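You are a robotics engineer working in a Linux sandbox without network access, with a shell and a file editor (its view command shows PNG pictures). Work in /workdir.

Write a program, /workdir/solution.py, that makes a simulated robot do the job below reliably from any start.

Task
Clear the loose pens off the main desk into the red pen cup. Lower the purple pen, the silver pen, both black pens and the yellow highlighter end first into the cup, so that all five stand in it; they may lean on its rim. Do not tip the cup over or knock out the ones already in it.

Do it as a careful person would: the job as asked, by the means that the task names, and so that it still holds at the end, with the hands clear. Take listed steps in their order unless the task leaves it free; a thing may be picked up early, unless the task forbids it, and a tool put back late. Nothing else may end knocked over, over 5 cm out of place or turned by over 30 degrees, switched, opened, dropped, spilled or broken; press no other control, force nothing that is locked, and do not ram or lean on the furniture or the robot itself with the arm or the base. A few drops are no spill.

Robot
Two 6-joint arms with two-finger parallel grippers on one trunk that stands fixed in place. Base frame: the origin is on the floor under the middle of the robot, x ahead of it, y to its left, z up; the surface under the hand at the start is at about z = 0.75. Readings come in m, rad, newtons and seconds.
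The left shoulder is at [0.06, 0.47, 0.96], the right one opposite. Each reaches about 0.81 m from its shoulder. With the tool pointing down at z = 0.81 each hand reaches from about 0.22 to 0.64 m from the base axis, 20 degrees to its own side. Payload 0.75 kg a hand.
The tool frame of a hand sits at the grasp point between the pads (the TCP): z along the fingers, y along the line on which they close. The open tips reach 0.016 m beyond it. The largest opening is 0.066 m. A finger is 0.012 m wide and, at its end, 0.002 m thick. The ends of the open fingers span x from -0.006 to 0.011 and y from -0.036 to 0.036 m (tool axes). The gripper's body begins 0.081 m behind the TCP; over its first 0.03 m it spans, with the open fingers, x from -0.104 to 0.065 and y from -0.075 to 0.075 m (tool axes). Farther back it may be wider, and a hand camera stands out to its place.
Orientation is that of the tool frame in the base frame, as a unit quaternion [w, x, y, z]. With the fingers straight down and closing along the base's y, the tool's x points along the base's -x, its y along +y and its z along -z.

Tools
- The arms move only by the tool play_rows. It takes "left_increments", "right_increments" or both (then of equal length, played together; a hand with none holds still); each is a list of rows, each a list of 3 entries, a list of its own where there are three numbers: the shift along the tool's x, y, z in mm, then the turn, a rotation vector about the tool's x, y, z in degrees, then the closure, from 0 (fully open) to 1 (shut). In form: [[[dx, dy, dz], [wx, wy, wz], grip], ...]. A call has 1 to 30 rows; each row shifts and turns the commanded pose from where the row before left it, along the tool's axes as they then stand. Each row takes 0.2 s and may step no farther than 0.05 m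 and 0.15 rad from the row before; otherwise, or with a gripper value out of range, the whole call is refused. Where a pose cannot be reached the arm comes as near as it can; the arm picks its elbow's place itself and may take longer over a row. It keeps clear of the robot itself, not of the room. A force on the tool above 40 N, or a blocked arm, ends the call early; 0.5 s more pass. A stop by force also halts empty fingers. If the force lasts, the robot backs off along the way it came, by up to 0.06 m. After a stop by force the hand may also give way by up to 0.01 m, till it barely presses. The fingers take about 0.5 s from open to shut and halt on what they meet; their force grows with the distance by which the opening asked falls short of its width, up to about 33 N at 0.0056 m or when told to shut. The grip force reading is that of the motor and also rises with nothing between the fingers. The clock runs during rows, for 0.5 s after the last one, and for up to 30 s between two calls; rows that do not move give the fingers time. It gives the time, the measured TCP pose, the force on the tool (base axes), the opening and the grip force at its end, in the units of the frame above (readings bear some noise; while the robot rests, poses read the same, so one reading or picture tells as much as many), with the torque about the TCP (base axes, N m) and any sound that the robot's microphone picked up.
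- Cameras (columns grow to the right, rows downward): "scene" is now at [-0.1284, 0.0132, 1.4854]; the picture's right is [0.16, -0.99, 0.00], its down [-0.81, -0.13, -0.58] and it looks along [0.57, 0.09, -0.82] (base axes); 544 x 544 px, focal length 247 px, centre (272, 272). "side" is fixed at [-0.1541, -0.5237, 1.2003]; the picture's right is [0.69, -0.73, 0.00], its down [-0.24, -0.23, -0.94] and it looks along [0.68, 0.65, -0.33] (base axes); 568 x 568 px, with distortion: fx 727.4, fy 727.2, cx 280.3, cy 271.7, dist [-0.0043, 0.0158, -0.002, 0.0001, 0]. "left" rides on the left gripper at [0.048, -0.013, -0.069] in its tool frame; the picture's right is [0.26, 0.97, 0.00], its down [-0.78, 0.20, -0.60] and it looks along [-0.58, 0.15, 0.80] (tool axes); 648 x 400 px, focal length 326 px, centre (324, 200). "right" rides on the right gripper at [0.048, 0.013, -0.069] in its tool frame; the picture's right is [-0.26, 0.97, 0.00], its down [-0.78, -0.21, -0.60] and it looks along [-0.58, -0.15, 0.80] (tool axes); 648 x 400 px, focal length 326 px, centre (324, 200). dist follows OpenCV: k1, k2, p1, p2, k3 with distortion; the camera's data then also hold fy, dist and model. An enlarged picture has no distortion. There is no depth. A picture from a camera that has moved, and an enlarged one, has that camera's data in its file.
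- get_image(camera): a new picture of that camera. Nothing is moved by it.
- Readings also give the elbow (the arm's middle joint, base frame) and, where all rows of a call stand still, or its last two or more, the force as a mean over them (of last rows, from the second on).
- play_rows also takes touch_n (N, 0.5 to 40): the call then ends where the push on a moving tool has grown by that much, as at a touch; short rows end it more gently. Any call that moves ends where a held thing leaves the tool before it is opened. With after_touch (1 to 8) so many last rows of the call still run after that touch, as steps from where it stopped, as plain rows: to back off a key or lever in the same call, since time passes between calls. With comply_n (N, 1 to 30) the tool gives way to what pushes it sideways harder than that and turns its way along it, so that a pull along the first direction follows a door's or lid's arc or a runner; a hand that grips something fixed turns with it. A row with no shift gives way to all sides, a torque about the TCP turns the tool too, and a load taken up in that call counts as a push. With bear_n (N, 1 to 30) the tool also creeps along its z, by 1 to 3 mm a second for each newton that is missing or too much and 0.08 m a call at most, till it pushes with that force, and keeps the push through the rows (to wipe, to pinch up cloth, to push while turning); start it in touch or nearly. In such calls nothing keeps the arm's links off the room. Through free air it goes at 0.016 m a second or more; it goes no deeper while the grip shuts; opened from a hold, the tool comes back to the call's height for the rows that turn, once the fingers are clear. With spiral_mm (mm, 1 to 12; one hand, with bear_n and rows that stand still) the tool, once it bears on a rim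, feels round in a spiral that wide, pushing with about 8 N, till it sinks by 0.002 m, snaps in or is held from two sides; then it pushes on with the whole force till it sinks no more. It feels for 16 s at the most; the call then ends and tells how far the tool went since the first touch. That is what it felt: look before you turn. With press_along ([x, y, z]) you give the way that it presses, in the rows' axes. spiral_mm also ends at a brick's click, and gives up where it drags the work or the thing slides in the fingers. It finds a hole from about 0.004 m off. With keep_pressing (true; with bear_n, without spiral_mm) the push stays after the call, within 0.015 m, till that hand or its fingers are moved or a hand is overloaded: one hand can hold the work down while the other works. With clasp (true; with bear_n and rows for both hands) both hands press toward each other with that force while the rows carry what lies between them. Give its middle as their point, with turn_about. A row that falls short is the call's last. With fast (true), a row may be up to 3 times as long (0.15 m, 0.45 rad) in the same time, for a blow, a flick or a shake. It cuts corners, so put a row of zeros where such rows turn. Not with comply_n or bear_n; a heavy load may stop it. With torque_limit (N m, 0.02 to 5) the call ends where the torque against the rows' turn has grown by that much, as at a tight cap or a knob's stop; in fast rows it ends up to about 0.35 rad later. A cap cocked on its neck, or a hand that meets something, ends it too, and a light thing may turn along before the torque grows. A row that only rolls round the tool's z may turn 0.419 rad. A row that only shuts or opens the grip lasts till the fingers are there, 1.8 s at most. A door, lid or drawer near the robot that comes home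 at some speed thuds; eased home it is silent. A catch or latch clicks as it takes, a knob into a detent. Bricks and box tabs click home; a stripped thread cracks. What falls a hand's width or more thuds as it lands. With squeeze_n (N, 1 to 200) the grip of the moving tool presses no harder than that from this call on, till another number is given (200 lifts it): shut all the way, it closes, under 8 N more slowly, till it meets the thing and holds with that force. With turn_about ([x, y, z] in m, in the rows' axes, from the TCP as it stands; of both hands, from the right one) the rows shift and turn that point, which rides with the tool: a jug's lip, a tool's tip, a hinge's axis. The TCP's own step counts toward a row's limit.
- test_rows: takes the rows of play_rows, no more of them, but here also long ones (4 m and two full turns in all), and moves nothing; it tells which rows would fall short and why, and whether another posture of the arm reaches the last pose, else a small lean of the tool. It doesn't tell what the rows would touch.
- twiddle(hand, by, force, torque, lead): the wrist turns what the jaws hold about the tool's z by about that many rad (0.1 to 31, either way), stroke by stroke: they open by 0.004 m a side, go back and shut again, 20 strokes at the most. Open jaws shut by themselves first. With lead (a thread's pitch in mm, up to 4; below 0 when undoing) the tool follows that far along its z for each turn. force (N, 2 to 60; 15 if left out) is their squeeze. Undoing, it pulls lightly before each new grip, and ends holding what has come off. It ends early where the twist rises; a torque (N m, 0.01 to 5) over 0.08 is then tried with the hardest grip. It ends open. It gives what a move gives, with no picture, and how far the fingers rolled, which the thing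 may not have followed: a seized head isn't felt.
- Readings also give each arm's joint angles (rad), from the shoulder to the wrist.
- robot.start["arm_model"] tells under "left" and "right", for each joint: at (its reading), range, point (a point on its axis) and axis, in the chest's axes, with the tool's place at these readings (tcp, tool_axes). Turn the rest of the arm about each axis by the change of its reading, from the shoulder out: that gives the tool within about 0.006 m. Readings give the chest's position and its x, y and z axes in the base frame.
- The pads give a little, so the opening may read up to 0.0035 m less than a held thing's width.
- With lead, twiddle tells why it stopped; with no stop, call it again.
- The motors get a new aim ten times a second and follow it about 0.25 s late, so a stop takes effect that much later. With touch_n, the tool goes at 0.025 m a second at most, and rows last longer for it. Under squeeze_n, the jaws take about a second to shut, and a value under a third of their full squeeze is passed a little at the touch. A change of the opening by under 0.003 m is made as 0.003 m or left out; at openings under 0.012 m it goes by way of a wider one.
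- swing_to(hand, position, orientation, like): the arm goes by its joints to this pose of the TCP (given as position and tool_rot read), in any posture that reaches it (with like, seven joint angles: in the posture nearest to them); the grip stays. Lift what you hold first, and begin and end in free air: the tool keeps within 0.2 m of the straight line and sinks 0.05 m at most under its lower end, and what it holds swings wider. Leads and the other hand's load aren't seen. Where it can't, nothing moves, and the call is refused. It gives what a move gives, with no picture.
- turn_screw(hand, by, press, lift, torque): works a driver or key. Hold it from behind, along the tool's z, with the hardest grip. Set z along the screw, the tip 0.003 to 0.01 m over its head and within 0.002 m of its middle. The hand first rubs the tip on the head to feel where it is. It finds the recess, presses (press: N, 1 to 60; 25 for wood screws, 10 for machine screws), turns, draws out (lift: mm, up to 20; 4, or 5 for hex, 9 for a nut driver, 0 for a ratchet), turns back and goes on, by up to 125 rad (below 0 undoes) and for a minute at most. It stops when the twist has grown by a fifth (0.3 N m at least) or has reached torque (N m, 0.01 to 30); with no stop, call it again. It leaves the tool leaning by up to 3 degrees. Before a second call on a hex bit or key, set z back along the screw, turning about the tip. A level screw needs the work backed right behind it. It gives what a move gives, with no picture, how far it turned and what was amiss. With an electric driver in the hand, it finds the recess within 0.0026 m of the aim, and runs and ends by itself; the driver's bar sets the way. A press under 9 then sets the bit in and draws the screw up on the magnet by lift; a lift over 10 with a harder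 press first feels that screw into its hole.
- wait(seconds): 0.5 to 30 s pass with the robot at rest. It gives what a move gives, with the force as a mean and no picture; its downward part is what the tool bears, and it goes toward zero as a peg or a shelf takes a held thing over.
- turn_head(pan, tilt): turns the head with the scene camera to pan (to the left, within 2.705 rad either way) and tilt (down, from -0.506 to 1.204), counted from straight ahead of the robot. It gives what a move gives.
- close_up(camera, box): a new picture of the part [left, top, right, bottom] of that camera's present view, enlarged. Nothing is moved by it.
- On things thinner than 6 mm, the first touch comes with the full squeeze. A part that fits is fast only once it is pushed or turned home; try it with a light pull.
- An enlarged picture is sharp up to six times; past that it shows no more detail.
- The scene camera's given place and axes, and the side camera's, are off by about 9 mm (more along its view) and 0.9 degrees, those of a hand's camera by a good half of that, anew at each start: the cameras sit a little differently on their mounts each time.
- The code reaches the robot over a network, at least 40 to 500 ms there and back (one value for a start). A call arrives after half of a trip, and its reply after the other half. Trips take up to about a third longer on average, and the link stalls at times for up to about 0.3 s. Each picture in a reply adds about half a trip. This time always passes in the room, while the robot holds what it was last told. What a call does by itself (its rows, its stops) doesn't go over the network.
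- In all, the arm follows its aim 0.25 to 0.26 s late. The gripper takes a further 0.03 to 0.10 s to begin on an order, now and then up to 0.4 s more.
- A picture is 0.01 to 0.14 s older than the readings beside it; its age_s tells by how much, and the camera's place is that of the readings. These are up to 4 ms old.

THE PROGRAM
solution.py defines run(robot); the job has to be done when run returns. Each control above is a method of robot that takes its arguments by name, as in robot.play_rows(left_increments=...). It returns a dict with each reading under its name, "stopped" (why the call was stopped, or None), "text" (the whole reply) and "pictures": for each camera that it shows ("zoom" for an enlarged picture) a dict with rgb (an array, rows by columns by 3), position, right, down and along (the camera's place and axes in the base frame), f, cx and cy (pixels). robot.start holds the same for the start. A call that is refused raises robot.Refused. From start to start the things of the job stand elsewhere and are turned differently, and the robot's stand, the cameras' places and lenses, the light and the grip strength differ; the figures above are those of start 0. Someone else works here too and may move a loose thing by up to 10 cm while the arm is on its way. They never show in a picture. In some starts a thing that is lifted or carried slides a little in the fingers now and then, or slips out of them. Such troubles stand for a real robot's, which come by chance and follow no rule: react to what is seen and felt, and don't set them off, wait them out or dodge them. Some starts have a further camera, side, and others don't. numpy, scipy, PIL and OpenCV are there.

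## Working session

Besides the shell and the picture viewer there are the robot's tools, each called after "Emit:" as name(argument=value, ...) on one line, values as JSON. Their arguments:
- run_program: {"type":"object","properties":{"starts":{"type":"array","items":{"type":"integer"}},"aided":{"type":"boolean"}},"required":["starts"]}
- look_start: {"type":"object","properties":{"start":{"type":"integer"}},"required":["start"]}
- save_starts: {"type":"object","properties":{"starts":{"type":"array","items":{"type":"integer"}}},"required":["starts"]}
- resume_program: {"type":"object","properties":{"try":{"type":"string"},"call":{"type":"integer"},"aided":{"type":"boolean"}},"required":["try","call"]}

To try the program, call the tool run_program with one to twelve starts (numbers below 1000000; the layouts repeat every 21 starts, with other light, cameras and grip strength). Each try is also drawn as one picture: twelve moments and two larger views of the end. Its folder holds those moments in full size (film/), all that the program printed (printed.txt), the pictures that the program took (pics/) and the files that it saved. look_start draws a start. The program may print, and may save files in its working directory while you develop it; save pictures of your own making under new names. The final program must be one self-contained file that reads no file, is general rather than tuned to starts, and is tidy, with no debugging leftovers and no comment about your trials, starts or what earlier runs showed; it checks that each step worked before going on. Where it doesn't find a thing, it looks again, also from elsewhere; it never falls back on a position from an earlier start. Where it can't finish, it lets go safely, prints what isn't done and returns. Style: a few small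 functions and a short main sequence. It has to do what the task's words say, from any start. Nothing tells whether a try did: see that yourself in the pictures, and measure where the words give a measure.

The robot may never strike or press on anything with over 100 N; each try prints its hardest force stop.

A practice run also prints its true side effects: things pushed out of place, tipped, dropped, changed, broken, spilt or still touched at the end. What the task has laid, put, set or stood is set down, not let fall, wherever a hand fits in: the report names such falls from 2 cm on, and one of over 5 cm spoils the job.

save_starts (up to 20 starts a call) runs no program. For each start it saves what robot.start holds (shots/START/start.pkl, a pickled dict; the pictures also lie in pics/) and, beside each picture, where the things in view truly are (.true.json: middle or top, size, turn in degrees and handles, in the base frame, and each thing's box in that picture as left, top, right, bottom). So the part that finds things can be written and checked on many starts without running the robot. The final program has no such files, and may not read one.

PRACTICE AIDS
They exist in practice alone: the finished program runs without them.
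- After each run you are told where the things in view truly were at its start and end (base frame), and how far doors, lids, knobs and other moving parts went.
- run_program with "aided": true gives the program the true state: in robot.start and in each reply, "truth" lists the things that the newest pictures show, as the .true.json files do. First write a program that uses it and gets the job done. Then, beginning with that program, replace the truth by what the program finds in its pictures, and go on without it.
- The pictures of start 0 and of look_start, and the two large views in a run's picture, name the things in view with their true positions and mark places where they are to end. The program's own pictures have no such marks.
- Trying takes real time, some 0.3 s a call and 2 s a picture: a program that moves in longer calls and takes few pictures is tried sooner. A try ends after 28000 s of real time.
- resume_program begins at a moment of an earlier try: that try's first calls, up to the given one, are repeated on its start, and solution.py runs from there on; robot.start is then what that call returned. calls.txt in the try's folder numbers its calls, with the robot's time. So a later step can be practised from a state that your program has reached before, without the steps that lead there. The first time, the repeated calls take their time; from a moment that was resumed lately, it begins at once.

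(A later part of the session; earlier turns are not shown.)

```bash
cd /workdir; ls; ls dev runs; cat dev/p_arm.py dev/p_plan.py
```

```text
dev
pics
runs
shots
solution.py
start0
v
dev:
base.py
d_truth.py
geo.py
kin.py
layouts.py
load.py
logger.py
mont.py
moves.py
p_aided.py
p_arm.py
p_job.py
p_plan.py
p_see.py
t_finger.py
t_finger2.py
t_hand.py
t_hand2.py
t_inv.py
t_lay.py
t_plan.py
t_surv0.py
tags.py

runs:
003_start0
004_start0
005_start0
006_start0
006_start1
006_start3
006_start5
007_start0
007_start3
008_start19
"""Lower the loose pens on the desk, one by one and end first, into the red cup."""
from dataclasses import dataclass, replace
from itertools import product

import cv2
import numpy as np
from scipy import ndimage, optimize
from scipy.spatial.transform import Rotation

# The job. Lengths are in metres and angles in radians.
ORDER = ["purple", "silver", "black", "black", "yellow"]
PEN_SIZE = {"purple": (0.14, 0.009), "silver": (0.14, 0.009), "black": (0.14, 0.009), "yellow": (0.12, 0.013)}
DESK = 0.75
CUP_RADIUS, CUP_HEIGHT, CUP_FLOOR = 0.0375, 0.09, 0.003

# The robot.
AHEAD, LEFT, UP = np.eye(3)
SIDE = {"left": 1, "right": -1}
SHOULDER = {"left": np.array([0.06, 0.47, 0.96]), "right": np.array([0.06, -0.47, 0.96])}
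MIRROR = {"left": np.array([-1.0, 1, 1, -1, 1, -1]), "right": np.ones(6)}
UPPER_ARM, FOREARM, HAND, CRANK = 0.3059, 0.3, 0.1997, 0.1974
JOINT_MIN = np.array([-3.0, -1.75, 0.40, -3.0, -1.78, -3.0])
JOINT_MAX = np.array([3.0, 1.19, 3.05, 3.0, 2.14, 3.0])
MAX_OPENING = 0.066
FINGERTIP = np.array([0.008, 0.0, 0.016])
# One finger, from its tip back: near x, far x, thickness and z, in the tool frame.
FINGER = np.array([[-0.004, 0.008, 0.002, 0.016], [-0.009, 0.011, 0.008, 0.003], [-0.012, 0.013, 0.014, -0.01],
                   [-0.015, 0.015, 0.018, -0.02], [-0.02, 0.02, 0.023, -0.035], [-0.028, 0.028, 0.027, -0.052]])


class Trouble(Exception):
    """A step did not work out as planned."""


# ---------------------------------------------------------------- geometry

def unit(v):
    return np.asarray(v, float) / np.linalg.norm(v)


def heading(angle):
    return np.array([np.cos(angle), np.sin(angle), 0.0])


def bearing(v):
    return np.arctan2(v[1], v[0])


def turn(rotvec):
    return Rotation.from_rotvec(rotvec).as_matrix()


def turn_y(a):
    return np.array([[np.cos(a), 0, np.sin(a)], [0, 1, 0], [-np.sin(a), 0, np.cos(a)]])


def turn_z(a):
    return np.array([[np.cos(a), -np.sin(a), 0], [np.sin(a), np.cos(a), 0], [0, 0, 1]])


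def frame(first, second):
    """Right-handed axes: one exactly along first, the next as near to second as can be."""
    third = unit(np.cross(first, second))
    return np.column_stack([first, np.cross(third, first), third])


def fingers_down(direction, tilt, roll=0.0):
    """Tool rotation that straddles a level direction, with the fingertips leading along it by tilt."""
    return turn(direction * roll) @ turn_z(bearing(direction)) @ turn_y(np.pi - tilt)


def forward(hand, joints):
    """Tool position and rotation for six joint angles."""
    a = joints * MIRROR[hand]
    elbow = SHOULDER[hand] + (turn_z(a[0]) @ turn_y(a[1] + CRANK))[:, 2] * UPPER_ARM
    forearm = turn_z(a[0]) @ turn_y(a[1] + a[2])
    rot = forearm @ turn_z(a[3]) @ turn_y(a[4]) @ turn_z(a[5])
    return elbow + forearm[:, 2] * FOREARM + rot[:, 2] * HAND, rot


def inverse(hand, pos, rot):
    """The posture with the wrist bent downward that reaches a tool pose, or None."""
    wrist = pos - rot[:, 2] * HAND - SHOULDER[hand]
    cos_bend = (wrist @ wrist - UPPER_ARM ** 2 - FOREARM ** 2) / (2 * UPPER_ARM * FOREARM)
    if abs(cos_bend) >= 1:
        return None
    bend = np.arccos(cos_bend)
    pitch = (np.arctan2(np.hypot(*wrist[:2]), wrist[2])
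             - np.arctan2(FOREARM * np.sin(bend), UPPER_ARM + FOREARM * cos_bend))
    m = (turn_z(bearing(wrist)) @ turn_y(pitch + bend)).T @ rot
    joints = MIRROR[hand] * [bearing(wrist), pitch - CRANK, bend + CRANK, np.arctan2(m[1, 2], m[0, 2]),
                             np.arccos(np.clip(m[2, 2], -1, 1)), np.arctan2(m[2, 1], -m[2, 0])]
    return joints if np.all(joints > JOINT_MIN) and np.all(joints < JOINT_MAX) else None


# ---------------------------------------------------------------- moving

class Arm:
    """One arm, moved in absolute poses, with the sag and friction of its soft joints offset."""

    def __init__(self, robot, hand):
        self.robot, self.hand = robot, hand
        self.closure = 0.0
        self.mount_votes = 0.0
        self._read(robot.start)
        self.command = self.pos, self.rot

    def _read(self, reply):
        w, x, y, z = reply[self.hand + "_tool_rot"]
        self.pos = np.array(reply[self.hand + "_position"])
        self.rot = Rotation.from_quat([x, y, z, w]).as_matrix()
        self.joints = np.delete(reply[self.hand + "_joint angles"], 2)
        self.gap = reply[self.hand + "_finger_gap"]
        if reply.get("stopped"):
            self.command = self.pos, self.rot
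            raise Trouble(reply["stopped"])

    def _aim(self, joints, step):
        """The command that brings the joints to these angles while they move by step."""
        outward = heading(joints[0] * MIRROR[self.hand][0])
        lever = FOREARM * np.sin(joints[1] + joints[2]) + 0.1 * forward(self.hand, joints)[1][:, 2] @ outward
        reach = lever + UPPER_ARM * np.sin(joints[1] + CRANK)
        sag = np.array([0, 0.05 * reach, 0.016 * lever, 0, 0, 0])
        friction = np.array([0.003, 0.038 * abs(reach), 0.025 * abs(lever), 0.003, 0.004, 0.004])
        return joints - sag + friction * np.clip(step / 0.002, -1, 1)

    def _play(self, rows, **options):
        for first in range(0, len(rows), 30):
            self._read(self.robot.play_rows(**{self.hand + "_increments": rows[first:first + 30]}, **options))

    def _rows_to(self, aim):
        pos, rot = forward(self.hand, aim)
        shift = self.command[1].T @ (pos - self.command[0])
        spin = Rotation.from_matrix(self.command[1].T @ rot).as_rotvec()
        parts = int(max(np.linalg.norm(shift) / 0.048, np.linalg.norm(spin) / 0.145)) + 1
        self.command = pos, rot
        return [[(turn(-spin * k / parts) @ shift * 1000 / parts).tolist(),
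                 np.degrees(spin / parts).tolist(), self.closure] for k in range(parts)]

    def _still(self, count):
        return [[[0, 0, 0], [0, 0, 0], self.closure]] * count

    def swing(self, pos, rot):
        """Go to a pose through free air, by the robot's own joint move."""
        joints = inverse(self.hand, pos, rot)
        if joints is None:
            raise Trouble("out of reach")
        aim = self._aim(joints, np.zeros(6))
        pos, rot = forward(self.hand, aim)
        x, y, z, w = Rotation.from_matrix(rot).as_quat().tolist()
        try:
            reply = self.robot.swing_to(hand=self.hand, position=pos.tolist(), orientation=[w, x, y, z],
                                        like=np.insert(aim, 2, 0.0).tolist())
        except self.robot.Refused as refusal:
            raise Trouble(refusal)
        self.command = pos, rot
        self._read(reply)

    def move(self, pos, rot=None, step=0.02):
        """Go to a pose along a straight line, by about step a row."""
        spin = np.zeros(3) if rot is None else Rotation.from_matrix(self.rot.T @ rot).as_rotvec()
        count = int(max(np.linalg.norm(pos - self.pos) / step, np.linalg.norm(spin) / 0.1)) + 1
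        path = [self.joints]
        for s in np.arange(1, count + 1) / count:
            joints = inverse(self.hand, self.pos + (pos - self.pos) * s, self.rot @ turn(spin * s))
            if joints is None or np.abs(joints - path[-1]).max() > 1.0:
                raise Trouble("out of reach")
            path.append(joints)
        steps = np.diff(path, axis=0) * count
        aims = [self._aim(joints, step) for joints, step in zip(path, [steps[0], *steps])]
        self._play([row for aim in aims for row in self._rows_to(aim)] + self._still(2))

    def press(self, direction, distance):
        """Creep along a direction until the tool bears lightly on something; tells how far it went."""
        before = self.pos
        self._play(self._still(min(int(distance / 0.0032) + 3, 30)), bear_n=2,
                   press_along=(self.command[1].T @ direction).tolist())
        travel = (self.pos - before) @ direction
        self.command = self.command[0] + direction * travel, self.command[1]
        return travel

    def grip(self, opening):
        self.closure = float(1 - opening / MAX_OPENING)
        self._play(self._still(3))


# ---------------------------------------------------------------- planning

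STUBS = {"purple": (0.021, 0.033, 0.045), "silver": (0.021, 0.033, 0.045), "black": (0.021, 0.033, 0.045),
         "yellow": (0.018, 0.028)}
FINGER_ROOM = 0.017
HOVER = 0.12
CARRY_HEIGHT = DESK + 0.19
STANDBY = 0.15


@dataclass
class Pen:
    kind: str
    centre: np.ndarray
    axis: np.ndarray

    @property
    def length(self):
        return PEN_SIZE[self.kind][0]

    @property
    def width(self):
        return PEN_SIZE[self.kind][1]

    def point(self, share):
        """A point on the axis: 0 is the end to be held, 1 the end that goes in first."""
        return self.centre + np.multiply.outer(np.asarray(share) - 0.5, self.axis) * self.length

    def moved(self, pos, rot):
        return Pen(self.kind, pos + rot @ self.centre, rot @ self.axis)


@dataclass
class Scene:
    cup: np.ndarray
    pens: list
    clutter: np.ndarray
    pictures: dict = None


@dataclass
class Grasp:
    hand: str
    pen: Pen
    stub: float
    tilt: float
    roll: float

    def pose(self, back=0.0):
        """The tool pose with the fingertips on the desk astride the pen, or back from there with its end in view."""
        rot = fingers_down(self.pen.axis, self.tilt, self.roll)
        spot = self.pen.point(self.stub / self.pen.length) - UP * self.pen.width / 2
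        return spot - rot @ (FINGERTIP + [-self.stub * (back / HOVER) ** 2, 0, back]), rot

    def overhead(self, back=0.0):
        pos, rot = self.pose(back)
        return pos + UP * (CARRY_HEIGHT - pos[2]), rot

    def held(self):
        """The pen in the tool frame."""
        pos, rot = self.pose()
        return self.pen.moved(-rot.T @ pos, rot.T)


def hand_outline(opening):
    """Points on the fingers, their rail and the camera mounts, in the tool frame."""
    fingers = [(x, side * (opening / 2 + thick), z) for *xs, thick, z in FINGER for x in xs for side in (-1, 1)]
    rail = list(product((-0.02, 0.02), np.linspace(-0.075, 0.075, 7), [-0.075]))
    mounts = [(x, y, z) for y in (-0.026, 0.026) for x, z in
              ((0.04, -0.07), (0.065, -0.07), (0.065, -0.095), (-0.06, -0.09), (-0.104, -0.09), (-0.13, -0.12))]
    return np.array(fingers + rail + mounts)


def crowding(points, spots, radius, height, margin):
    """By how much the points come closer than margin to upright columns that stand on the spots."""
    if not len(spots):
        return 0.0
    out = np.linalg.norm(points[:, None, :2] - np.asarray(spots)[:, :2], axis=2).min(axis=1) - radius
    over = points[:, 2] - DESK - height
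    clearance = np.where((out > 0) & (over > 0), np.hypot(out, over), np.maximum(out, over))
    return max(0.0, margin - clearance.min())


def awkwardness(hand, poses):
    """A cost that grows toward the limits of the arm; infinite if it cannot pass through the poses."""
    path = [inverse(hand, pos, rot) for pos, rot in poses]
    if any(joints is None for joints in path) or np.abs(np.diff(path, axis=0)).max() > 1.5:
        return np.inf
    room = np.minimum(path - JOINT_MIN, JOINT_MAX - path).min(axis=0)
    straight_wrist = np.maximum(0.45 - np.array(path)[:, 4], 0).max()
    return 8 * np.maximum([0, 0.1, 0.25, 0.9, 0.2, 0.3] - room, 0).sum() + 8 * straight_wrist


def plan_insertion(hand, held, foot):
    """Cost and tool rotation for standing a held pen on foot, its top leaning away from the robot."""
    options = []
    for angle, lean in product(np.radians(np.arange(25, 80, 10)), np.radians([12, 6, 0, -8])):
        down = -UP * np.cos(lean) - AHEAD * np.sin(lean)
        rot = frame(down, heading(-SIDE[hand] * angle)) @ frame(held.axis, UP).T
        poses = [(foot + UP * rise - rot @ held.point(1), rot) for rise in (STANDBY + 0.015, 0.07, -0.015)]
        cost = awkwardness(hand, poses) + abs(angle - np.radians(55)) - 8 * (lean - np.radians(12))
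        options.append((cost, rot))
    return min(options, key=lambda option: option[0])


def grasp_cost(grasp, scene):
    pos, rot = grasp.pose()
    poses = [grasp.overhead(HOVER), grasp.pose(HOVER), grasp.pose(0.05), grasp.pose(-0.015), grasp.overhead()]
    cost = awkwardness(grasp.hand, poses)
    if cost == np.inf:
        return cost
    outline = hand_outline(grasp.pen.width + FINGER_ROOM) @ rot.T
    points = np.vstack([outline + grasp.pose(back)[0] for back in (0, 0.02, 0.045, 0.08)]
                       + [outline + pos + 0.04 * UP, hand_outline(0.055) @ rot.T + grasp.pose(HOVER)[0]])
    others = [p for pen in scene.pens if np.any(pen.centre != grasp.pen.centre) for p in pen.point(np.linspace(0, 1, 30))]
    return (cost + 4 * abs(grasp.tilt - np.radians(30)) + 60 * grasp.roll ** 2 + 100 * grasp.stub
            + 3 * np.linalg.norm(pos - SHOULDER[grasp.hand])
            + 400 * crowding(points, [scene.cup], CUP_RADIUS, CUP_HEIGHT, 0.02)
            + 200 * crowding(points, [scene.cup + 0.015 * AHEAD], 0.048, 0.135, 0.015)
            + 300 * crowding(points, scene.clutter, 0, 0.045, 0.015)
            + 300 * crowding(points, others, 0.006, 0.011, 0.005))


def plan_grasp(pens, scene):
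    """The pen, the hand, the place on the pen and the lean of the fingers that leave the most room."""
    options = []
    for pen, hand, way, tilt in product(pens, SIDE, (1, -1), np.radians([10, 20, 30, 38])):
        grasps = [Grasp(hand, replace(pen, axis=way * pen.axis), stub, tilt, roll)
                  for stub in STUBS[pen.kind] for roll in np.radians([0, -7, 7, -13, 13])]
        insertion = plan_insertion(hand, grasps[0].held(), scene.cup)[0]
        options += [(grasp_cost(grasp, scene) + insertion / 2, grasp) for grasp in grasps]
    cost, grasp = min(options, key=lambda option: option[0])
    if cost == np.inf:
        raise Trouble("neither hand reaches it")
    return grasp


def park_pose(hand, target):
    """Out of the head camera's way, with the hand's own camera on the target."""
    pos = np.array([0.38, 0.34 * SIDE[hand], DESK + 0.29])
    return pos, fingers_down(heading(bearing(target - pos)), np.radians(24))
```

```bash
cd /workdir; cat dev/p_see.py dev/p_job.py dev/d_truth.py dev/logger.py
```

```text
# ---------------------------------------------------------------- seeing

CELL = 0.001
# Weights on log red, green and blue under which such a pen exceeds the desk by about 1, and a shadow does not.
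COLOUR_KEY = {"purple": (0, -2.5, 2.5), "silver": (-9, -0.7, 7.7), "black": (-0.4, -0.4, -0.4), "yellow": (0.8, 0.8, -1.6)}
MOUNT_SHIFTS = np.array([(x, y, 0) for x, y in product(np.arange(-0.01, 0.0101, 0.0005), repeat=2)])


def project(picture, points):
    rays = points - picture["position"]
    flat = np.stack([rays @ picture["right"], rays @ picture["down"]], axis=-1)
    return [picture["cx"], picture["cy"]] + picture["f"] * flat / np.maximum(rays @ picture["along"], 1e-3)[..., None]


def develop(picture):
    """Add the logarithm of the colours, in which light and exposure are mere offsets."""
    return {**picture, "log": np.log(cv2.GaussianBlur(picture["rgb"].astype(np.float32), (0, 0), 0.7) + 12)}


def sample(picture, pixels):
    """Log colours at a grid of pixel places; NaN where the picture does not show them."""
    return cv2.remap(picture["log"], (pixels - 0.5).astype(np.float32), None, cv2.INTER_LINEAR,
                     borderValue=(np.nan,) * 3)


def grid(centre, axis, side, reach):
    """Points of a plane: rows step along axis and columns along side, as far as reach says."""
    rows, columns = (np.arange(-round(r / CELL), round(r / CELL) + 1) * CELL for r in reach)
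    return centre + rows[:, None, None] * axis + columns[:, None] * side


def finger_outline(arm, side):
    """The edge of one finger as its own camera sees it, in the base frame."""
    outline = np.array([(0.015, 0.018, -0.02), (0.008, 0.0015, 0.016), (-0.004, 0, 0.016), (-0.015, 0.003, -0.02)])
    return arm.pos + (outline + [0, arm.gap / 2, 0]) * [1, side, 1] @ arm.rot.T


def align_to_fingers(picture, arm):
    """Correct the place of a hand camera by where its fingers appear, and blank the fingers out."""
    shifts = MOUNT_SHIFTS @ arm.rot.T
    for side, first in product((-1, 1), (0, 2)):
        edge = project(picture, np.linspace(*finger_outline(arm, side)[first:first + 2], 14) - shifts[:, None])
        outward = -2 * side * unit(edge[0, -1] - edge[0, 0])[::-1] * [1, -1]
        step = (sample(picture, edge + outward) - sample(picture, edge - outward)).mean(axis=2)
        arm.mount_votes = arm.mount_votes + np.nan_to_num(step).clip(-0.3, 0.6).mean(axis=1)
    picture = {**picture, "position": picture["position"] + shifts[np.argmax(arm.mount_votes)]}
    hidden = np.zeros(picture["log"].shape[:2], np.uint8)
    for side in (-1, 1):
        a, b, c, d = project(picture, finger_outline(arm, side))
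        cv2.fillPoly(hidden, [np.int32([b + 6 * (a - b), b, c, c + 6 * (d - c)])], 1)
    picture["log"][cv2.dilate(hidden, np.ones((7, 7))) > 0] = np.nan
    return picture


def stand_out(values):
    """By how much each place exceeds its surroundings, from 0 to 1; NaN stays NaN."""
    levels = np.uint8(np.clip(128 + 20 * np.nan_to_num(values - np.nanmedian(values)), 0, 255))
    return np.clip((np.float32(levels) - cv2.medianBlur(levels, 35)) / 20, 0, 1) + 0 * values


def bar_kernel(length, width, angle):
    """Weights that average over a bar at this angle to the columns, less the strips beside it."""
    steps = np.arange(-round(length / 2 / CELL) - 12, round(length / 2 / CELL) + 13) * CELL
    along = np.abs(steps[:, None] * np.cos(angle) + steps * np.sin(angle))
    across = np.abs(steps * np.cos(angle) - steps[:, None] * np.sin(angle))
    bar = np.clip((width / 2 - across) / CELL + 0.5, 0, 1) * (along < length / 2)
    flanks = np.clip((0.003 - np.abs(across - width / 2 - 0.005)) / CELL + 0.5, 0, 1) * (along < length / 2)
    return np.float32(bar / bar.sum() - flanks / flanks.sum())


def bar_scores(evidence, length, width, angles):
    """For each place, the score and the angle of the best bar centred there."""
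    scores = np.array([cv2.filter2D(np.nan_to_num(evidence), -1, bar_kernel(length, width, angle),
                                    borderType=cv2.BORDER_CONSTANT) for angle in angles])
    return scores.max(axis=0), angles[scores.argmax(axis=0)]


def bar_extent(evidence, cell, angle, width, reach):
    """Where the bar through a cell begins and ends, measured from that cell, and whether its beginning shows."""
    steps = np.arange(-round(reach / CELL), round(reach / CELL) + 1)
    offsets = np.linspace(-1, 1, 13) * (width / 2 + 0.005) / CELL
    rows = cell[0] + steps[:, None] * np.cos(angle) - offsets * np.sin(angle)
    columns = cell[1] + steps[:, None] * np.sin(angle) + offsets * np.cos(angle)
    strip = ndimage.map_coordinates(evidence, [rows, columns], order=1, cval=np.nan)
    profile = np.sort(strip[:, 3:10], axis=1)[:, 3:].mean(axis=1) - np.nan_to_num(np.fmin(strip[:, 0], strip[:, -1]))
    gains = np.cumsum(np.nan_to_num(profile - 0.4 * np.nanpercentile(profile, 80)))
    last = np.argmax(gains - np.minimum.accumulate(gains))
    first = last - np.argmin(gains[last::-1])
    return steps[first] * CELL, steps[last] * CELL, first > 3 and np.isfinite(profile[first - 3])


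def trace_pen(picture, pen, slack):
    """Find a lying pen near where it is expected, by the half that is to be held."""
    side = np.cross(UP, pen.axis)
    points = grid(pen.point(0.3), pen.axis, side, (0.075 + slack, 0.03 + slack))
    evidence = stand_out(sample(picture, project(picture, points)) @ np.float32(COLOUR_KEY[pen.kind]))
    scores, angles = bar_scores(evidence, 0.6 * pen.length, pen.width, np.arange(-0.24, 0.25, 0.02))
    away = np.linalg.norm(points - pen.point(0.3), axis=2) / slack
    cell = np.unravel_index(np.argmax(scores * (1 - 0.3 * away ** 2).clip(0)), scores.shape)
    first, _, shows = bar_extent(evidence, cell, angles[cell], pen.width, 0.1)
    axis = turn(UP * angles[cell]) @ pen.axis
    return scores[cell], Pen(pen.kind, points[cell] + axis * (first + pen.length / 2), axis), shows


def locate_cup(picture, guess, on_desk):
    """The middle of the cup's base, fitted to its red outline."""
    red, green, blue = np.moveaxis(np.nan_to_num(picture["log"]), 2, 0)
    mask = cv2.morphologyEx(np.uint8(red - np.maximum(green, blue) > 0.5), cv2.MORPH_OPEN, np.ones((2, 2)))
    blobs, count = ndimage.label(cv2.dilate(mask, np.ones((7, 7))))
    sizes = np.bincount(blobs[mask > 0], minlength=count + 1)
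    if sizes.max() < 300:
        raise Trouble("the cup is not in sight")
    pixels = np.argwhere((blobs == sizes.argmax()) & (mask > 0))[:, ::-1]
    ring = np.array([heading(angle) for angle in np.linspace(0, 2 * np.pi, 48, endpoint=False)])
    rims = np.vstack([ring * CUP_RADIUS, ring * CUP_RADIUS + UP * CUP_HEIGHT])
    extent = (pixels @ ring[:, :2].T).max(axis=0) + np.abs(ring[:, :2]).max(axis=1) / 2

    def misfit(cup):
        outline = (project(picture, cup + rims) @ ring[:, :2].T).max(axis=0)
        return np.append(outline - extent, 1e4 * on_desk * (cup[2] - DESK))

    fit = optimize.least_squares(misfit, optimize.least_squares(misfit, guess).x, loss="soft_l1", f_scale=0.5, x_scale=0.01)
    if np.median(np.abs(fit.fun)) > 0.03 * np.sqrt(len(pixels)):
        raise Trouble("the red outline is not that of the upright cup")
    return fit.x


def cup_shadow(picture, cup, pixels):
    """Which of the pixel places the cup and the pens that stand in it may cover."""
    ring = np.array([heading(angle) for angle in np.linspace(0, 2 * np.pi, 24)])
    body = np.vstack([ring * 0.041, ring * 0.041 + UP * CUP_HEIGHT, ring * 0.05 + UP * 0.145]) + cup
    mask = np.zeros(picture["log"].shape[:2], np.uint8)
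    cv2.fillConvexPoly(mask, cv2.convexHull(np.int32(project(picture, body))), 1)
    return cv2.remap(mask, np.float32(pixels), None, cv2.INTER_NEAREST) > 0


def trace_held(picture, before, pen):
    """Find the hanging pen as a bar that an earlier picture lacks. Gives its tip and a second point on it."""
    side = unit(np.cross(pen.centre - picture["position"], pen.axis))
    points = grid(pen.point(0.7), -pen.axis, side, (0.125, 0.08))
    pixels = project(picture, points)
    now = sample(picture, pixels)
    change = now - sample(before, pixels)
    change = np.abs(change - np.nanmedian(change, axis=(0, 1))).max(axis=2)
    scale = 8 if pen.kind == "silver" else 3
    contrast = np.max([stand_out(sign * scale * now[..., k]) for sign in (1, -1) for k in (0, 2)], axis=0)
    evidence = np.minimum(contrast, scale * change)
    scores, angles = bar_scores(evidence, 0.55 * pen.length, pen.width, np.arange(-0.6, 0.61, 0.02))
    away = np.linalg.norm(points - pen.point(0.7), axis=2) / 0.06
    cell = np.unravel_index(np.argmax(scores * (1 - 0.3 * away ** 2).clip(0)), scores.shape)
    if scores[cell] < 0.25:
        raise Trouble("the held pen is not in sight")
    upward = -pen.axis * np.cos(angles[cell]) + side * np.sin(angles[cell])
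    tip = points[cell] + upward * bar_extent(evidence, cell, angles[cell], pen.width, 0.1)[0]
    return tip, tip + upward * 0.1


def triangulate(pictures, traces, pen):
    """The pen that lies on the traced line in both pictures and ends where the first one shows its tip."""
    normals = [unit(np.cross(tip - picture["position"], top - tip)) for picture, (tip, top) in zip(pictures, traces)]
    axis = unit(np.cross(*normals))
    axis *= np.sign(axis @ pen.axis)
    ray = traces[0][0] - pictures[0]["position"]
    tip = traces[0][0] + ray * ((traces[1][0] - traces[0][0]) @ normals[1]) / (ray @ normals[1])
    return Pen(pen.kind, tip - axis * pen.length / 2, axis)


# ---------------------------------------------------------------- the job

WORK_AREA = np.array([0.52, -0.03, DESK])
OVERVIEW_BOX = [156, 152, 400, 396]
FOOT = np.array([-0.012, 0.0, CUP_FLOOR])


def look(robot, camera):
    if camera == "scene":
        return develop(robot.close_up(camera="scene", box=OVERVIEW_BOX)["pictures"]["zoom"])
    return develop(robot.get_image(camera=camera)["pictures"][camera])


def park(arm, target):
    """Take the open hand out of the way, where its camera watches the target."""
    pos, rot = park_pose(arm.hand, target)
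    if arm.closure:
        arm.grip(MAX_OPENING)
    if np.linalg.norm(arm.pos - pos) > 0.03 or (arm.rot.T @ rot).trace() < 2.99:
        arm.swing(pos, rot)


def sight_lying(robot, arm, grasp, slack):
    """The grasp, corrected by what the hand's camera shows."""
    score, pen, end_shows = trace_pen(align_to_fingers(look(robot, arm.hand), arm), grasp.pen, slack)
    if not end_shows:
        pen.centre = pen.centre + pen.axis * ((grasp.pen.centre - pen.centre) @ pen.axis)
    if score < 0.2 or np.linalg.norm(pen.point(0) - grasp.pen.point(0)) > 1.3 * slack:
        raise Trouble("the pen is not where it was")
    return replace(grasp, pen=pen)


def pick(robot, arm, grasp):
    """Close in on the pen by sight, feel for the desk, grip and lift. Gives the grasp as it was made."""
    arm.grip(grasp.pen.width + FINGER_ROOM)
    arm.swing(*grasp.overhead(HOVER))
    for back, slack in ((HOVER, 0.035), (0.05, 0.016)):
        arm.move(*grasp.pose(back))
        grasp = sight_lying(robot, arm, grasp, slack)
    for _ in range(3):
        arm.move(*grasp.pose(0.024), step=0.01)
        arm.press(arm.rot[:, 2], 0.045)
        rise = (arm.pos - grasp.pose()[0]) @ arm.rot[:, 2]
        grasp = replace(grasp, pen=replace(grasp.pen, centre=grasp.pen.centre + rise * arm.rot[:, 2]))
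        grasp = sight_lying(robot, arm, grasp, 0.014)
        miss = np.abs((grasp.pose()[0] - arm.pos) @ arm.rot)
        if miss[0] < 0.007 and miss[1] < 0.0045:
            break
        arm.move(*grasp.pose(0.04), step=0.01)
    else:
        raise Trouble("the fingers did not come down astride the pen")
    arm.grip(0)
    if abs(arm.gap - grasp.pen.width) > 0.0045:
        raise Trouble("the fingers did not close on the pen")
    arm.move(arm.pos + UP * (CARRY_HEIGHT - arm.pos[2]))
    return grasp


def sight_held(robot, arm, held, scene):
    """The held pen in the tool frame and the cup, as the head and the idle hand see them together."""
    cameras = ["scene", *(hand for hand in SIDE if hand != arm.hand)]
    head, witness = pictures = [look(robot, camera) for camera in cameras]
    cup = locate_cup(head, scene.cup, on_desk=True)
    witness["position"] = witness["position"] + cup - locate_cup(witness, cup, on_desk=False)
    expected = held.moved(arm.pos, arm.rot)
    traces = [trace_held(picture, scene.pictures[camera], expected) for picture, camera in zip(pictures, cameras)]
    pen = triangulate(pictures, traces, expected)
    if np.linalg.norm(pen.point(1) - expected.point(1)) > 0.07:
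        raise Trouble("the held pen is not where it should be")
    return pen.moved(-arm.rot.T @ arm.pos, arm.rot.T), cup


def standby_pose(hand, held, cup):
    cost, rot = plan_insertion(hand, held, cup + FOOT)
    if cost == np.inf:
        raise Trouble("the cup is out of reach")
    return cup + FOOT + UP * STANDBY - rot @ held.point(1), rot


def insert(robot, arm, held, scene):
    """Bring the pen over the cup by sight, lower it until it stands, and let go."""
    cup = scene.cup
    pos, rot = standby_pose(arm.hand, held, cup)
    arm.swing(pos + 0.01 * UP - 0.08 * heading(bearing(pos - SHOULDER[arm.hand])), rot)
    for _ in range(5):
        arm.move(*standby_pose(arm.hand, held, cup))
        held, cup = sight_held(robot, arm, held, scene)
        if np.linalg.norm((arm.pos + arm.rot @ held.point(1) - cup - FOOT)[:2]) < 0.005:
            break
    else:
        raise Trouble("the pen did not come over the cup")
    start = arm.pos + arm.rot @ held.point(1)
    arm.move(arm.pos + UP * (DESK + CUP_HEIGHT + 0.01 - start[2]), step=0.012)
    for _ in range(2):
        arm.press(-UP, 0.06)
    look(robot, "scene")
    height = (arm.pos + arm.rot @ held.point(1))[2] - DESK - CUP_FLOOR
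    arm.grip(0.034)
    arm.move(arm.pos - 0.06 * arm.rot[:, 2], step=0.01)
    arm.move(arm.pos + UP * (CARRY_HEIGHT + 0.03 - arm.pos[2]))
    return height


def withdraw(arm):
    if arm.pos[2] < CARRY_HEIGHT - 0.02:
        arm.grip(0.028)
        arm.move(arm.pos + UP * (CARRY_HEIGHT - arm.pos[2]))


def _true_scene(robot):
    T=robot.truth
    loose=[t for t in T if t['name'] in('pen','highlighter') and 0.74<t['centre'][2]<0.77]
    if not hasattr(robot,'kinds'):
        robot.kinds=list(ORDER)
    ps=sorted([t for t in loose if t['name']=='pen'],key=lambda t:-t['centre'][1])
    ks=[k for k in robot.kinds if k!='yellow'][-len(ps):] if ps else []
    pens=[Pen(k,np.array(t['centre']),heading(np.radians(t['yaw']))) for k,t in zip(ks,ps)]
    pens+=[Pen('yellow',np.array(t['centre']),heading(np.radians(t['yaw']))) for t in loose if t['name']=='highlighter']
    cl=[]
    for t in T:
        if 'box' in t['name']:
            a=heading(np.radians(t['yaw'])); b=np.cross(UP,a)
            cl=[np.array(t['centre'])+a*u+b*v for u in np.linspace(-.1475,.1475,30) for v in np.linspace(-.055,.055,12)]
    return pens,np.array(cl)
def survey(robot,arms):
    head=look(robot,'scene'); pens,cl=_true_scene(robot)
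    cup=locate_cup(head,WORK_AREA,True)
    tc=[t['centre'] for t in robot.truth if t['name']=='pen cup'][0]; off=(cup-tc)*[1,1,0]
    for p in pens: p.centre=p.centre+off
    for a in arms.values(): park(a,cup)
    return Scene(cup,pens,cl+off if len(cl) else cl,{'scene':head,**({h:look(robot,h) for h in SIDE} if pens else {})})
def run(robot):
    arms={h:Arm(robot,h) for h in SIDE}
    robot.turn_head(pan=0,tilt=0.85)
    cup=WORK_AREA
    for attempt in range(8):
        for a in arms.values(): park(a,cup)
        scene=survey(robot,arms); cup=scene.cup
        if not scene.pens: break
        kind=min((p.kind for p in scene.pens),key=ORDER.index)
        try:
            grasp=plan_grasp([p for p in scene.pens if p.kind==kind],scene); arm=arms[grasp.hand]
            grasp=pick(robot,arm,grasp)
            insert(robot,arm,grasp.held(),scene)
        except Trouble as e:
            dbg('TROUBLE',e)
            if arm.closure==1 and arm.gap>0.004 and arm.pos[2]>0.85:
                arm.swing(*grasp.overhead()); arm.move(*grasp.pose(0.02)); arm.press(-UP,0.04)
            withdraw(arm)
import sys as _sys, pickle as _pickle, traceback as _tb
np.set_printoptions(precision=3,suppress=True,linewidth=220)
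_DBG=open('dbg.txt','w')
def dbg(*a): print(*a,file=_DBG,flush=True)
class Logged:
    def __init__(s,robot):
        s._r=robot; s.start=robot.start; s.Refused=robot.Refused; s.log=[]; s.truth=[]; s.npic=0; s.events=[]
        s._add('start',{},robot.start,'')
    def _add(s,name,kw,r,tag):
        q={k:v for k,v in r.items() if k not in('pictures','text')}
        if 'sound' in r.get('text','').lower() or 'thud' in r.get('text','').lower(): dbg('   sound:',[l for l in r['text'].split('\n') if 'sound' in l.lower() or 'thud' in l.lower()])
        q['pictures']={c:{k:v for k,v in p.items() if k!='rgb'} for c,p in r.get('pictures',{}).items()}
        s.log.append((name,kw,q,{'tag':tag}))
    def __getattr__(s,name):
        if name.startswith('_') or name=='kinds': raise AttributeError(name)
        f=getattr(s._r,name)
        def g(**kw):
            r=f(**kw); fr=_sys._getframe(1)
            while fr.f_code.co_name in('look','w','<listcomp>','<dictcomp>','<genexpr>','_play'): fr=fr.f_back
            s._add(name,kw,r,fr.f_code.co_name)
            if r.get('pictures'):
                s.npic+=1
                if 'truth' in r: s.truth=r['truth']
            return r
        return g
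def _slim(x):
    if isinstance(x,Arm): return dict(hand=x.hand,pos=x.pos,rot=x.rot,gap=x.gap,joints=x.joints)
    if isinstance(x,Pen): return dict(kind=x.kind,centre=x.centre,axis=x.axis)
    if isinstance(x,Grasp): return dict(hand=x.hand,pen=_slim(x.pen),stub=x.stub,tilt=x.tilt,roll=x.roll)
    if isinstance(x,Scene): return dict(cup=x.cup,pens=_slim(x.pens))
    if isinstance(x,(list,tuple)): return [_slim(v) for v in x]
    if isinstance(x,(float,int,str,bool,np.generic)) or (isinstance(x,np.ndarray) and x.size<50): return x
    return None
_R=[None]
def _watch(name):
    if name not in globals(): return
    f=globals()[name]
    def w(*a,**k):
        R=_R[0]; args=_slim(a); n0=len(R.log)
        try: r=f(*a,**k)
        except Trouble as e:
            R.events.append((name,n0,len(R.log),args,str(e),None)); dbg(f'  !{name} call {len(R.log)-1} pic {R.npic-1}: {str(e)[:110]}'); raise
        R.events.append((name,n0,len(R.log),args,None,_slim(r))); _show(name,R,a,r); return r
    globals()[name]=w
def _tp(R): return [t for t in R.truth if t['name'] in('pen','highlighter')]
def _tc(R): return next((t for t in R.truth if t['name']=='pen cup'),None)
def _show(name,R,a,r):
    if name=='plan_grasp': dbg(f'PLAN {r.pen.kind} {r.hand} stub {r.stub*1e3:.0f} tilt {np.degrees(r.tilt):.0f} roll {np.degrees(r.roll):.0f} at {r.pen.point(0)} az {np.degrees(bearing(r.pen.axis)):.0f} cost {grasp_cost(r,a[1]):.1f}')
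    if name=='trace_pen': dbg(f'   pic {R.npic-1} trace {r[0]:.2f} end {r[2]} d {((r[1].point(0)-a[1].point(0))@frame(a[1].axis,np.cross(UP,a[1].axis))*1e3).round()[:2]} yaw {np.degrees(np.cross(a[1].axis,r[1].axis)[2]):.0f} z {r[1].centre[2]:.4f}')
    if name=='pick': dbg(f'   picked gap {a[1].gap}')
    if name=='sight_held':
        p=r[0].moved(a[1].pos,a[1].rot); e=a[2].moved(a[1].pos,a[1].rot); c=_tc(R); s=''
        if c and _tp(R):
            t=max(_tp(R),key=lambda t:t['centre'][2]); s=f'err {((p.centre-r[1]-(np.array(t["centre"])-[*c["centre"][:2],DESK]))*1e3).round()} true foot {t["foot_top_z"][0]}'
        dbg(f'   pic {R.npic-1} held d {((p.point(1)-e.point(1))*1e3).round()} tip {((p.point(1)-r[1])*1e3).round()} axis {p.axis.round(2)} {s}')
    if name=='insert':
        c=_tc(R); dbg('   released',r,[(((np.array(t['centre'])-c['centre'])[:2]*1e3).round().tolist(),t['foot_top_z']) for t in _tp(R) if t['centre'][2]>0.775] if c else '')
    if name=='survey':
        c=_tc(R); dbg(f'SURVEY t {[l[2]["t"] for l in R.log if "t" in l[2]][-1]} cup {r.cup}',[(p.kind,p.centre[:2].round(3).tolist()) for p in r.pens])
        if c: dbg('   true cup',c['centre'],c['yaw'],c['tilt'],[(((np.array(t['centre'])-c['centre'])[:2]*1e3).round().tolist(),t['foot_top_z']) for t in _tp(R) if t['centre'][2]>0.775])
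for _n in('plan_grasp','trace_pen','sight_lying','pick','sight_held','insert','survey','put_back','lower','search'): _watch(_n)
_run=run
def run(robot):
    r=_R[0]=Logged(robot)
    try: _run(r)
    except Exception: dbg(_tb.format_exc()); raise
    finally:
        _pickle.dump(r.log,open('log.pkl','wb')); _pickle.dump(r.events,open('events.pkl','wb'))
```

```bash
cd /workdir; cat dev/t_surv0.py dev/load.py dev/tags.py dev/layouts.py; ls shots | head -50; ls shots/0 shots/0/pics; ls runs/008_start19 runs/008_start19/pics | head -40; ls runs/003_start0/pics runs/004_start0/pics | head -40
```

```text
from t_hand import *
ims=[]
for run in('006_start0','006_start1','006_start3','006_start5','007_start0','008_start19'):
    log=load('runs/'+run); z=[(r['pictures']['zoom'],r['truth']) for n,kw,r,nt in log if n=='close_up' and (run[2]!='7' or nt.get('tag')=='survey')]
    pic=develop(z[3 if run[2]=='7' else 0][0])
    pts=grid(np.array([0.52,-0.03,0.755]),-AHEAD,-LEFT,(0.23,0.42)); c=sample(pic,project(pic,pts))
    a=np.nan_to_num(np.exp(c[...,::-1])-12); a=a*150/np.nanmedian(np.exp(c)-12)
    g=np.nan_to_num(np.abs(cv2.morphologyEx(np.nan_to_num(c),cv2.MORPH_GRADIENT,np.ones((5,5)))).max(2))
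    e=np.nan_to_num(stand_out(c@np.float32(COLOUR_KEY['silver'])))
    ims+= [a.clip(0,255).astype(np.uint8),np.repeat((g*500).clip(0,255)[...,None],3,2).astype(np.uint8),np.repeat((e*255)[...,None],3,2).astype(np.uint8)]
mont(ims,3,'v/a.png',300)
import pickle,glob,json,os,cv2,numpy as np
def load(run,pics=True):
    log=pickle.load(open(run+'/log.pkl','rb'))
    files=sorted(f for f in glob.glob(run+'/pics/*.png') if not os.path.basename(f).startswith('000'))
    k=0
    for i,(name,kw,r,note) in enumerate(log):
        for c,p in r['pictures'].items():
            if i==0: p['file']=f'{run}/pics/000_{c}.png'
            else: p['file']=files[k] if k<len(files) else None; k+=1
            if pics and p['file']: p['rgb']=cv2.imread(p['file'])[:,:,::-1].copy()
    return log
import sys; sys.path.insert(0,'/workdir/dev')
from load import *; from mont import mont
run,cols,h,*sel=sys.argv[1:]
log=load(run,False); ims=[];lab=[]; k=0
pics=[(n.get('tag',''),c,p['file']) for name,kw,r,n in log[1:] for c,p in r['pictures'].items()]
if not sel:
    print([(i,t,c) for i,(t,c,f) in enumerate(pics)]); sys.exit()
idx=[]
for s in sel:
    if s[0].isdigit():
        a,_,b=s.partition('-'); idx+=list(range(int(a),int(b or a)+1))
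    else:
        t,_,c=s.partition(':'); idx+=[i for i,p in enumerate(pics) if p[0]==t and (not c or (p[1]=='zoom')==(c=='z'))]
mont([pics[i][2] for i in idx],int(cols),'v/a.png',int(h),[f'{i} {pics[i][0]}' for i in idx])
import json,numpy as np
def things(s):
    T={}
    for c in('scene','left','right','side'):
        try: j=json.load(open(f'/workdir/shots/{s}/pics/000_{c}.true.json'))['things']
        except FileNotFoundError: continue
        for t in j: T[(t['name'],tuple(t.get('centre',t.get('top',[0]))))]=t
    return list(T.values())
if __name__=='__main__':
    for t in things(0): print({a:b for a,b in t.items() if a!='box'})
    print([len([t for t in things(s) if t['name'] in('pen','highlighter')]) for s in range(40)])
0
1
10
11
12
13
14
15
16
17
18
19
2
20
21
22
23
24
25
26
27
28
29
3
30
31
32
33
34
35
36
37
38
39
4
5
6
7
8
9
shots/0:
pics
start.pkl

shots/0/pics:
000_left.json
000_left.png
000_left.true.json
000_right.json
000_right.png
000_right.true.json
000_scene.json
000_scene.png
000_scene.true.json
000_side.json
000_side.png
000_side.true.json
runs/008_start19:
calls.txt
dbg.txt
film
film.png
log.pkl
pics
printed.txt
solution.py

runs/008_start19/pics:
000_left.json
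000_left.png
000_right.json
000_right.png
000_scene.json
000_scene.png
000_side.json
000_side.png
004_scene.json
004_scene.png
005_zoom.json
005_zoom.png
006_zoom.json
006_zoom.png
010_zoom.json
010_zoom.png
013_zoom.json
013_zoom.png
017_zoom.json
017_zoom.png
runs/003_start0/pics:
000_left.json
000_left.png
000_right.json
000_right.png
000_scene.json
000_scene.png
000_side.json
000_side.png
001_zoom.json
001_zoom.png
002_zoom.json
002_zoom.png
007_left.json
007_left.png
008_zoom.json
008_zoom.png
011_zoom.json
011_zoom.png

runs/004_start0/pics:
000_left.json
000_left.png
000_right.json
000_right.png
000_scene.json
000_scene.png
000_side.json
000_side.png
003_left.json
003_left.png
006_left.json
006_left.png
007_zoom.json
007_zoom.png
009_left.json
009_left.png
010_zoom.json
010_zoom.png
013_left.json
```

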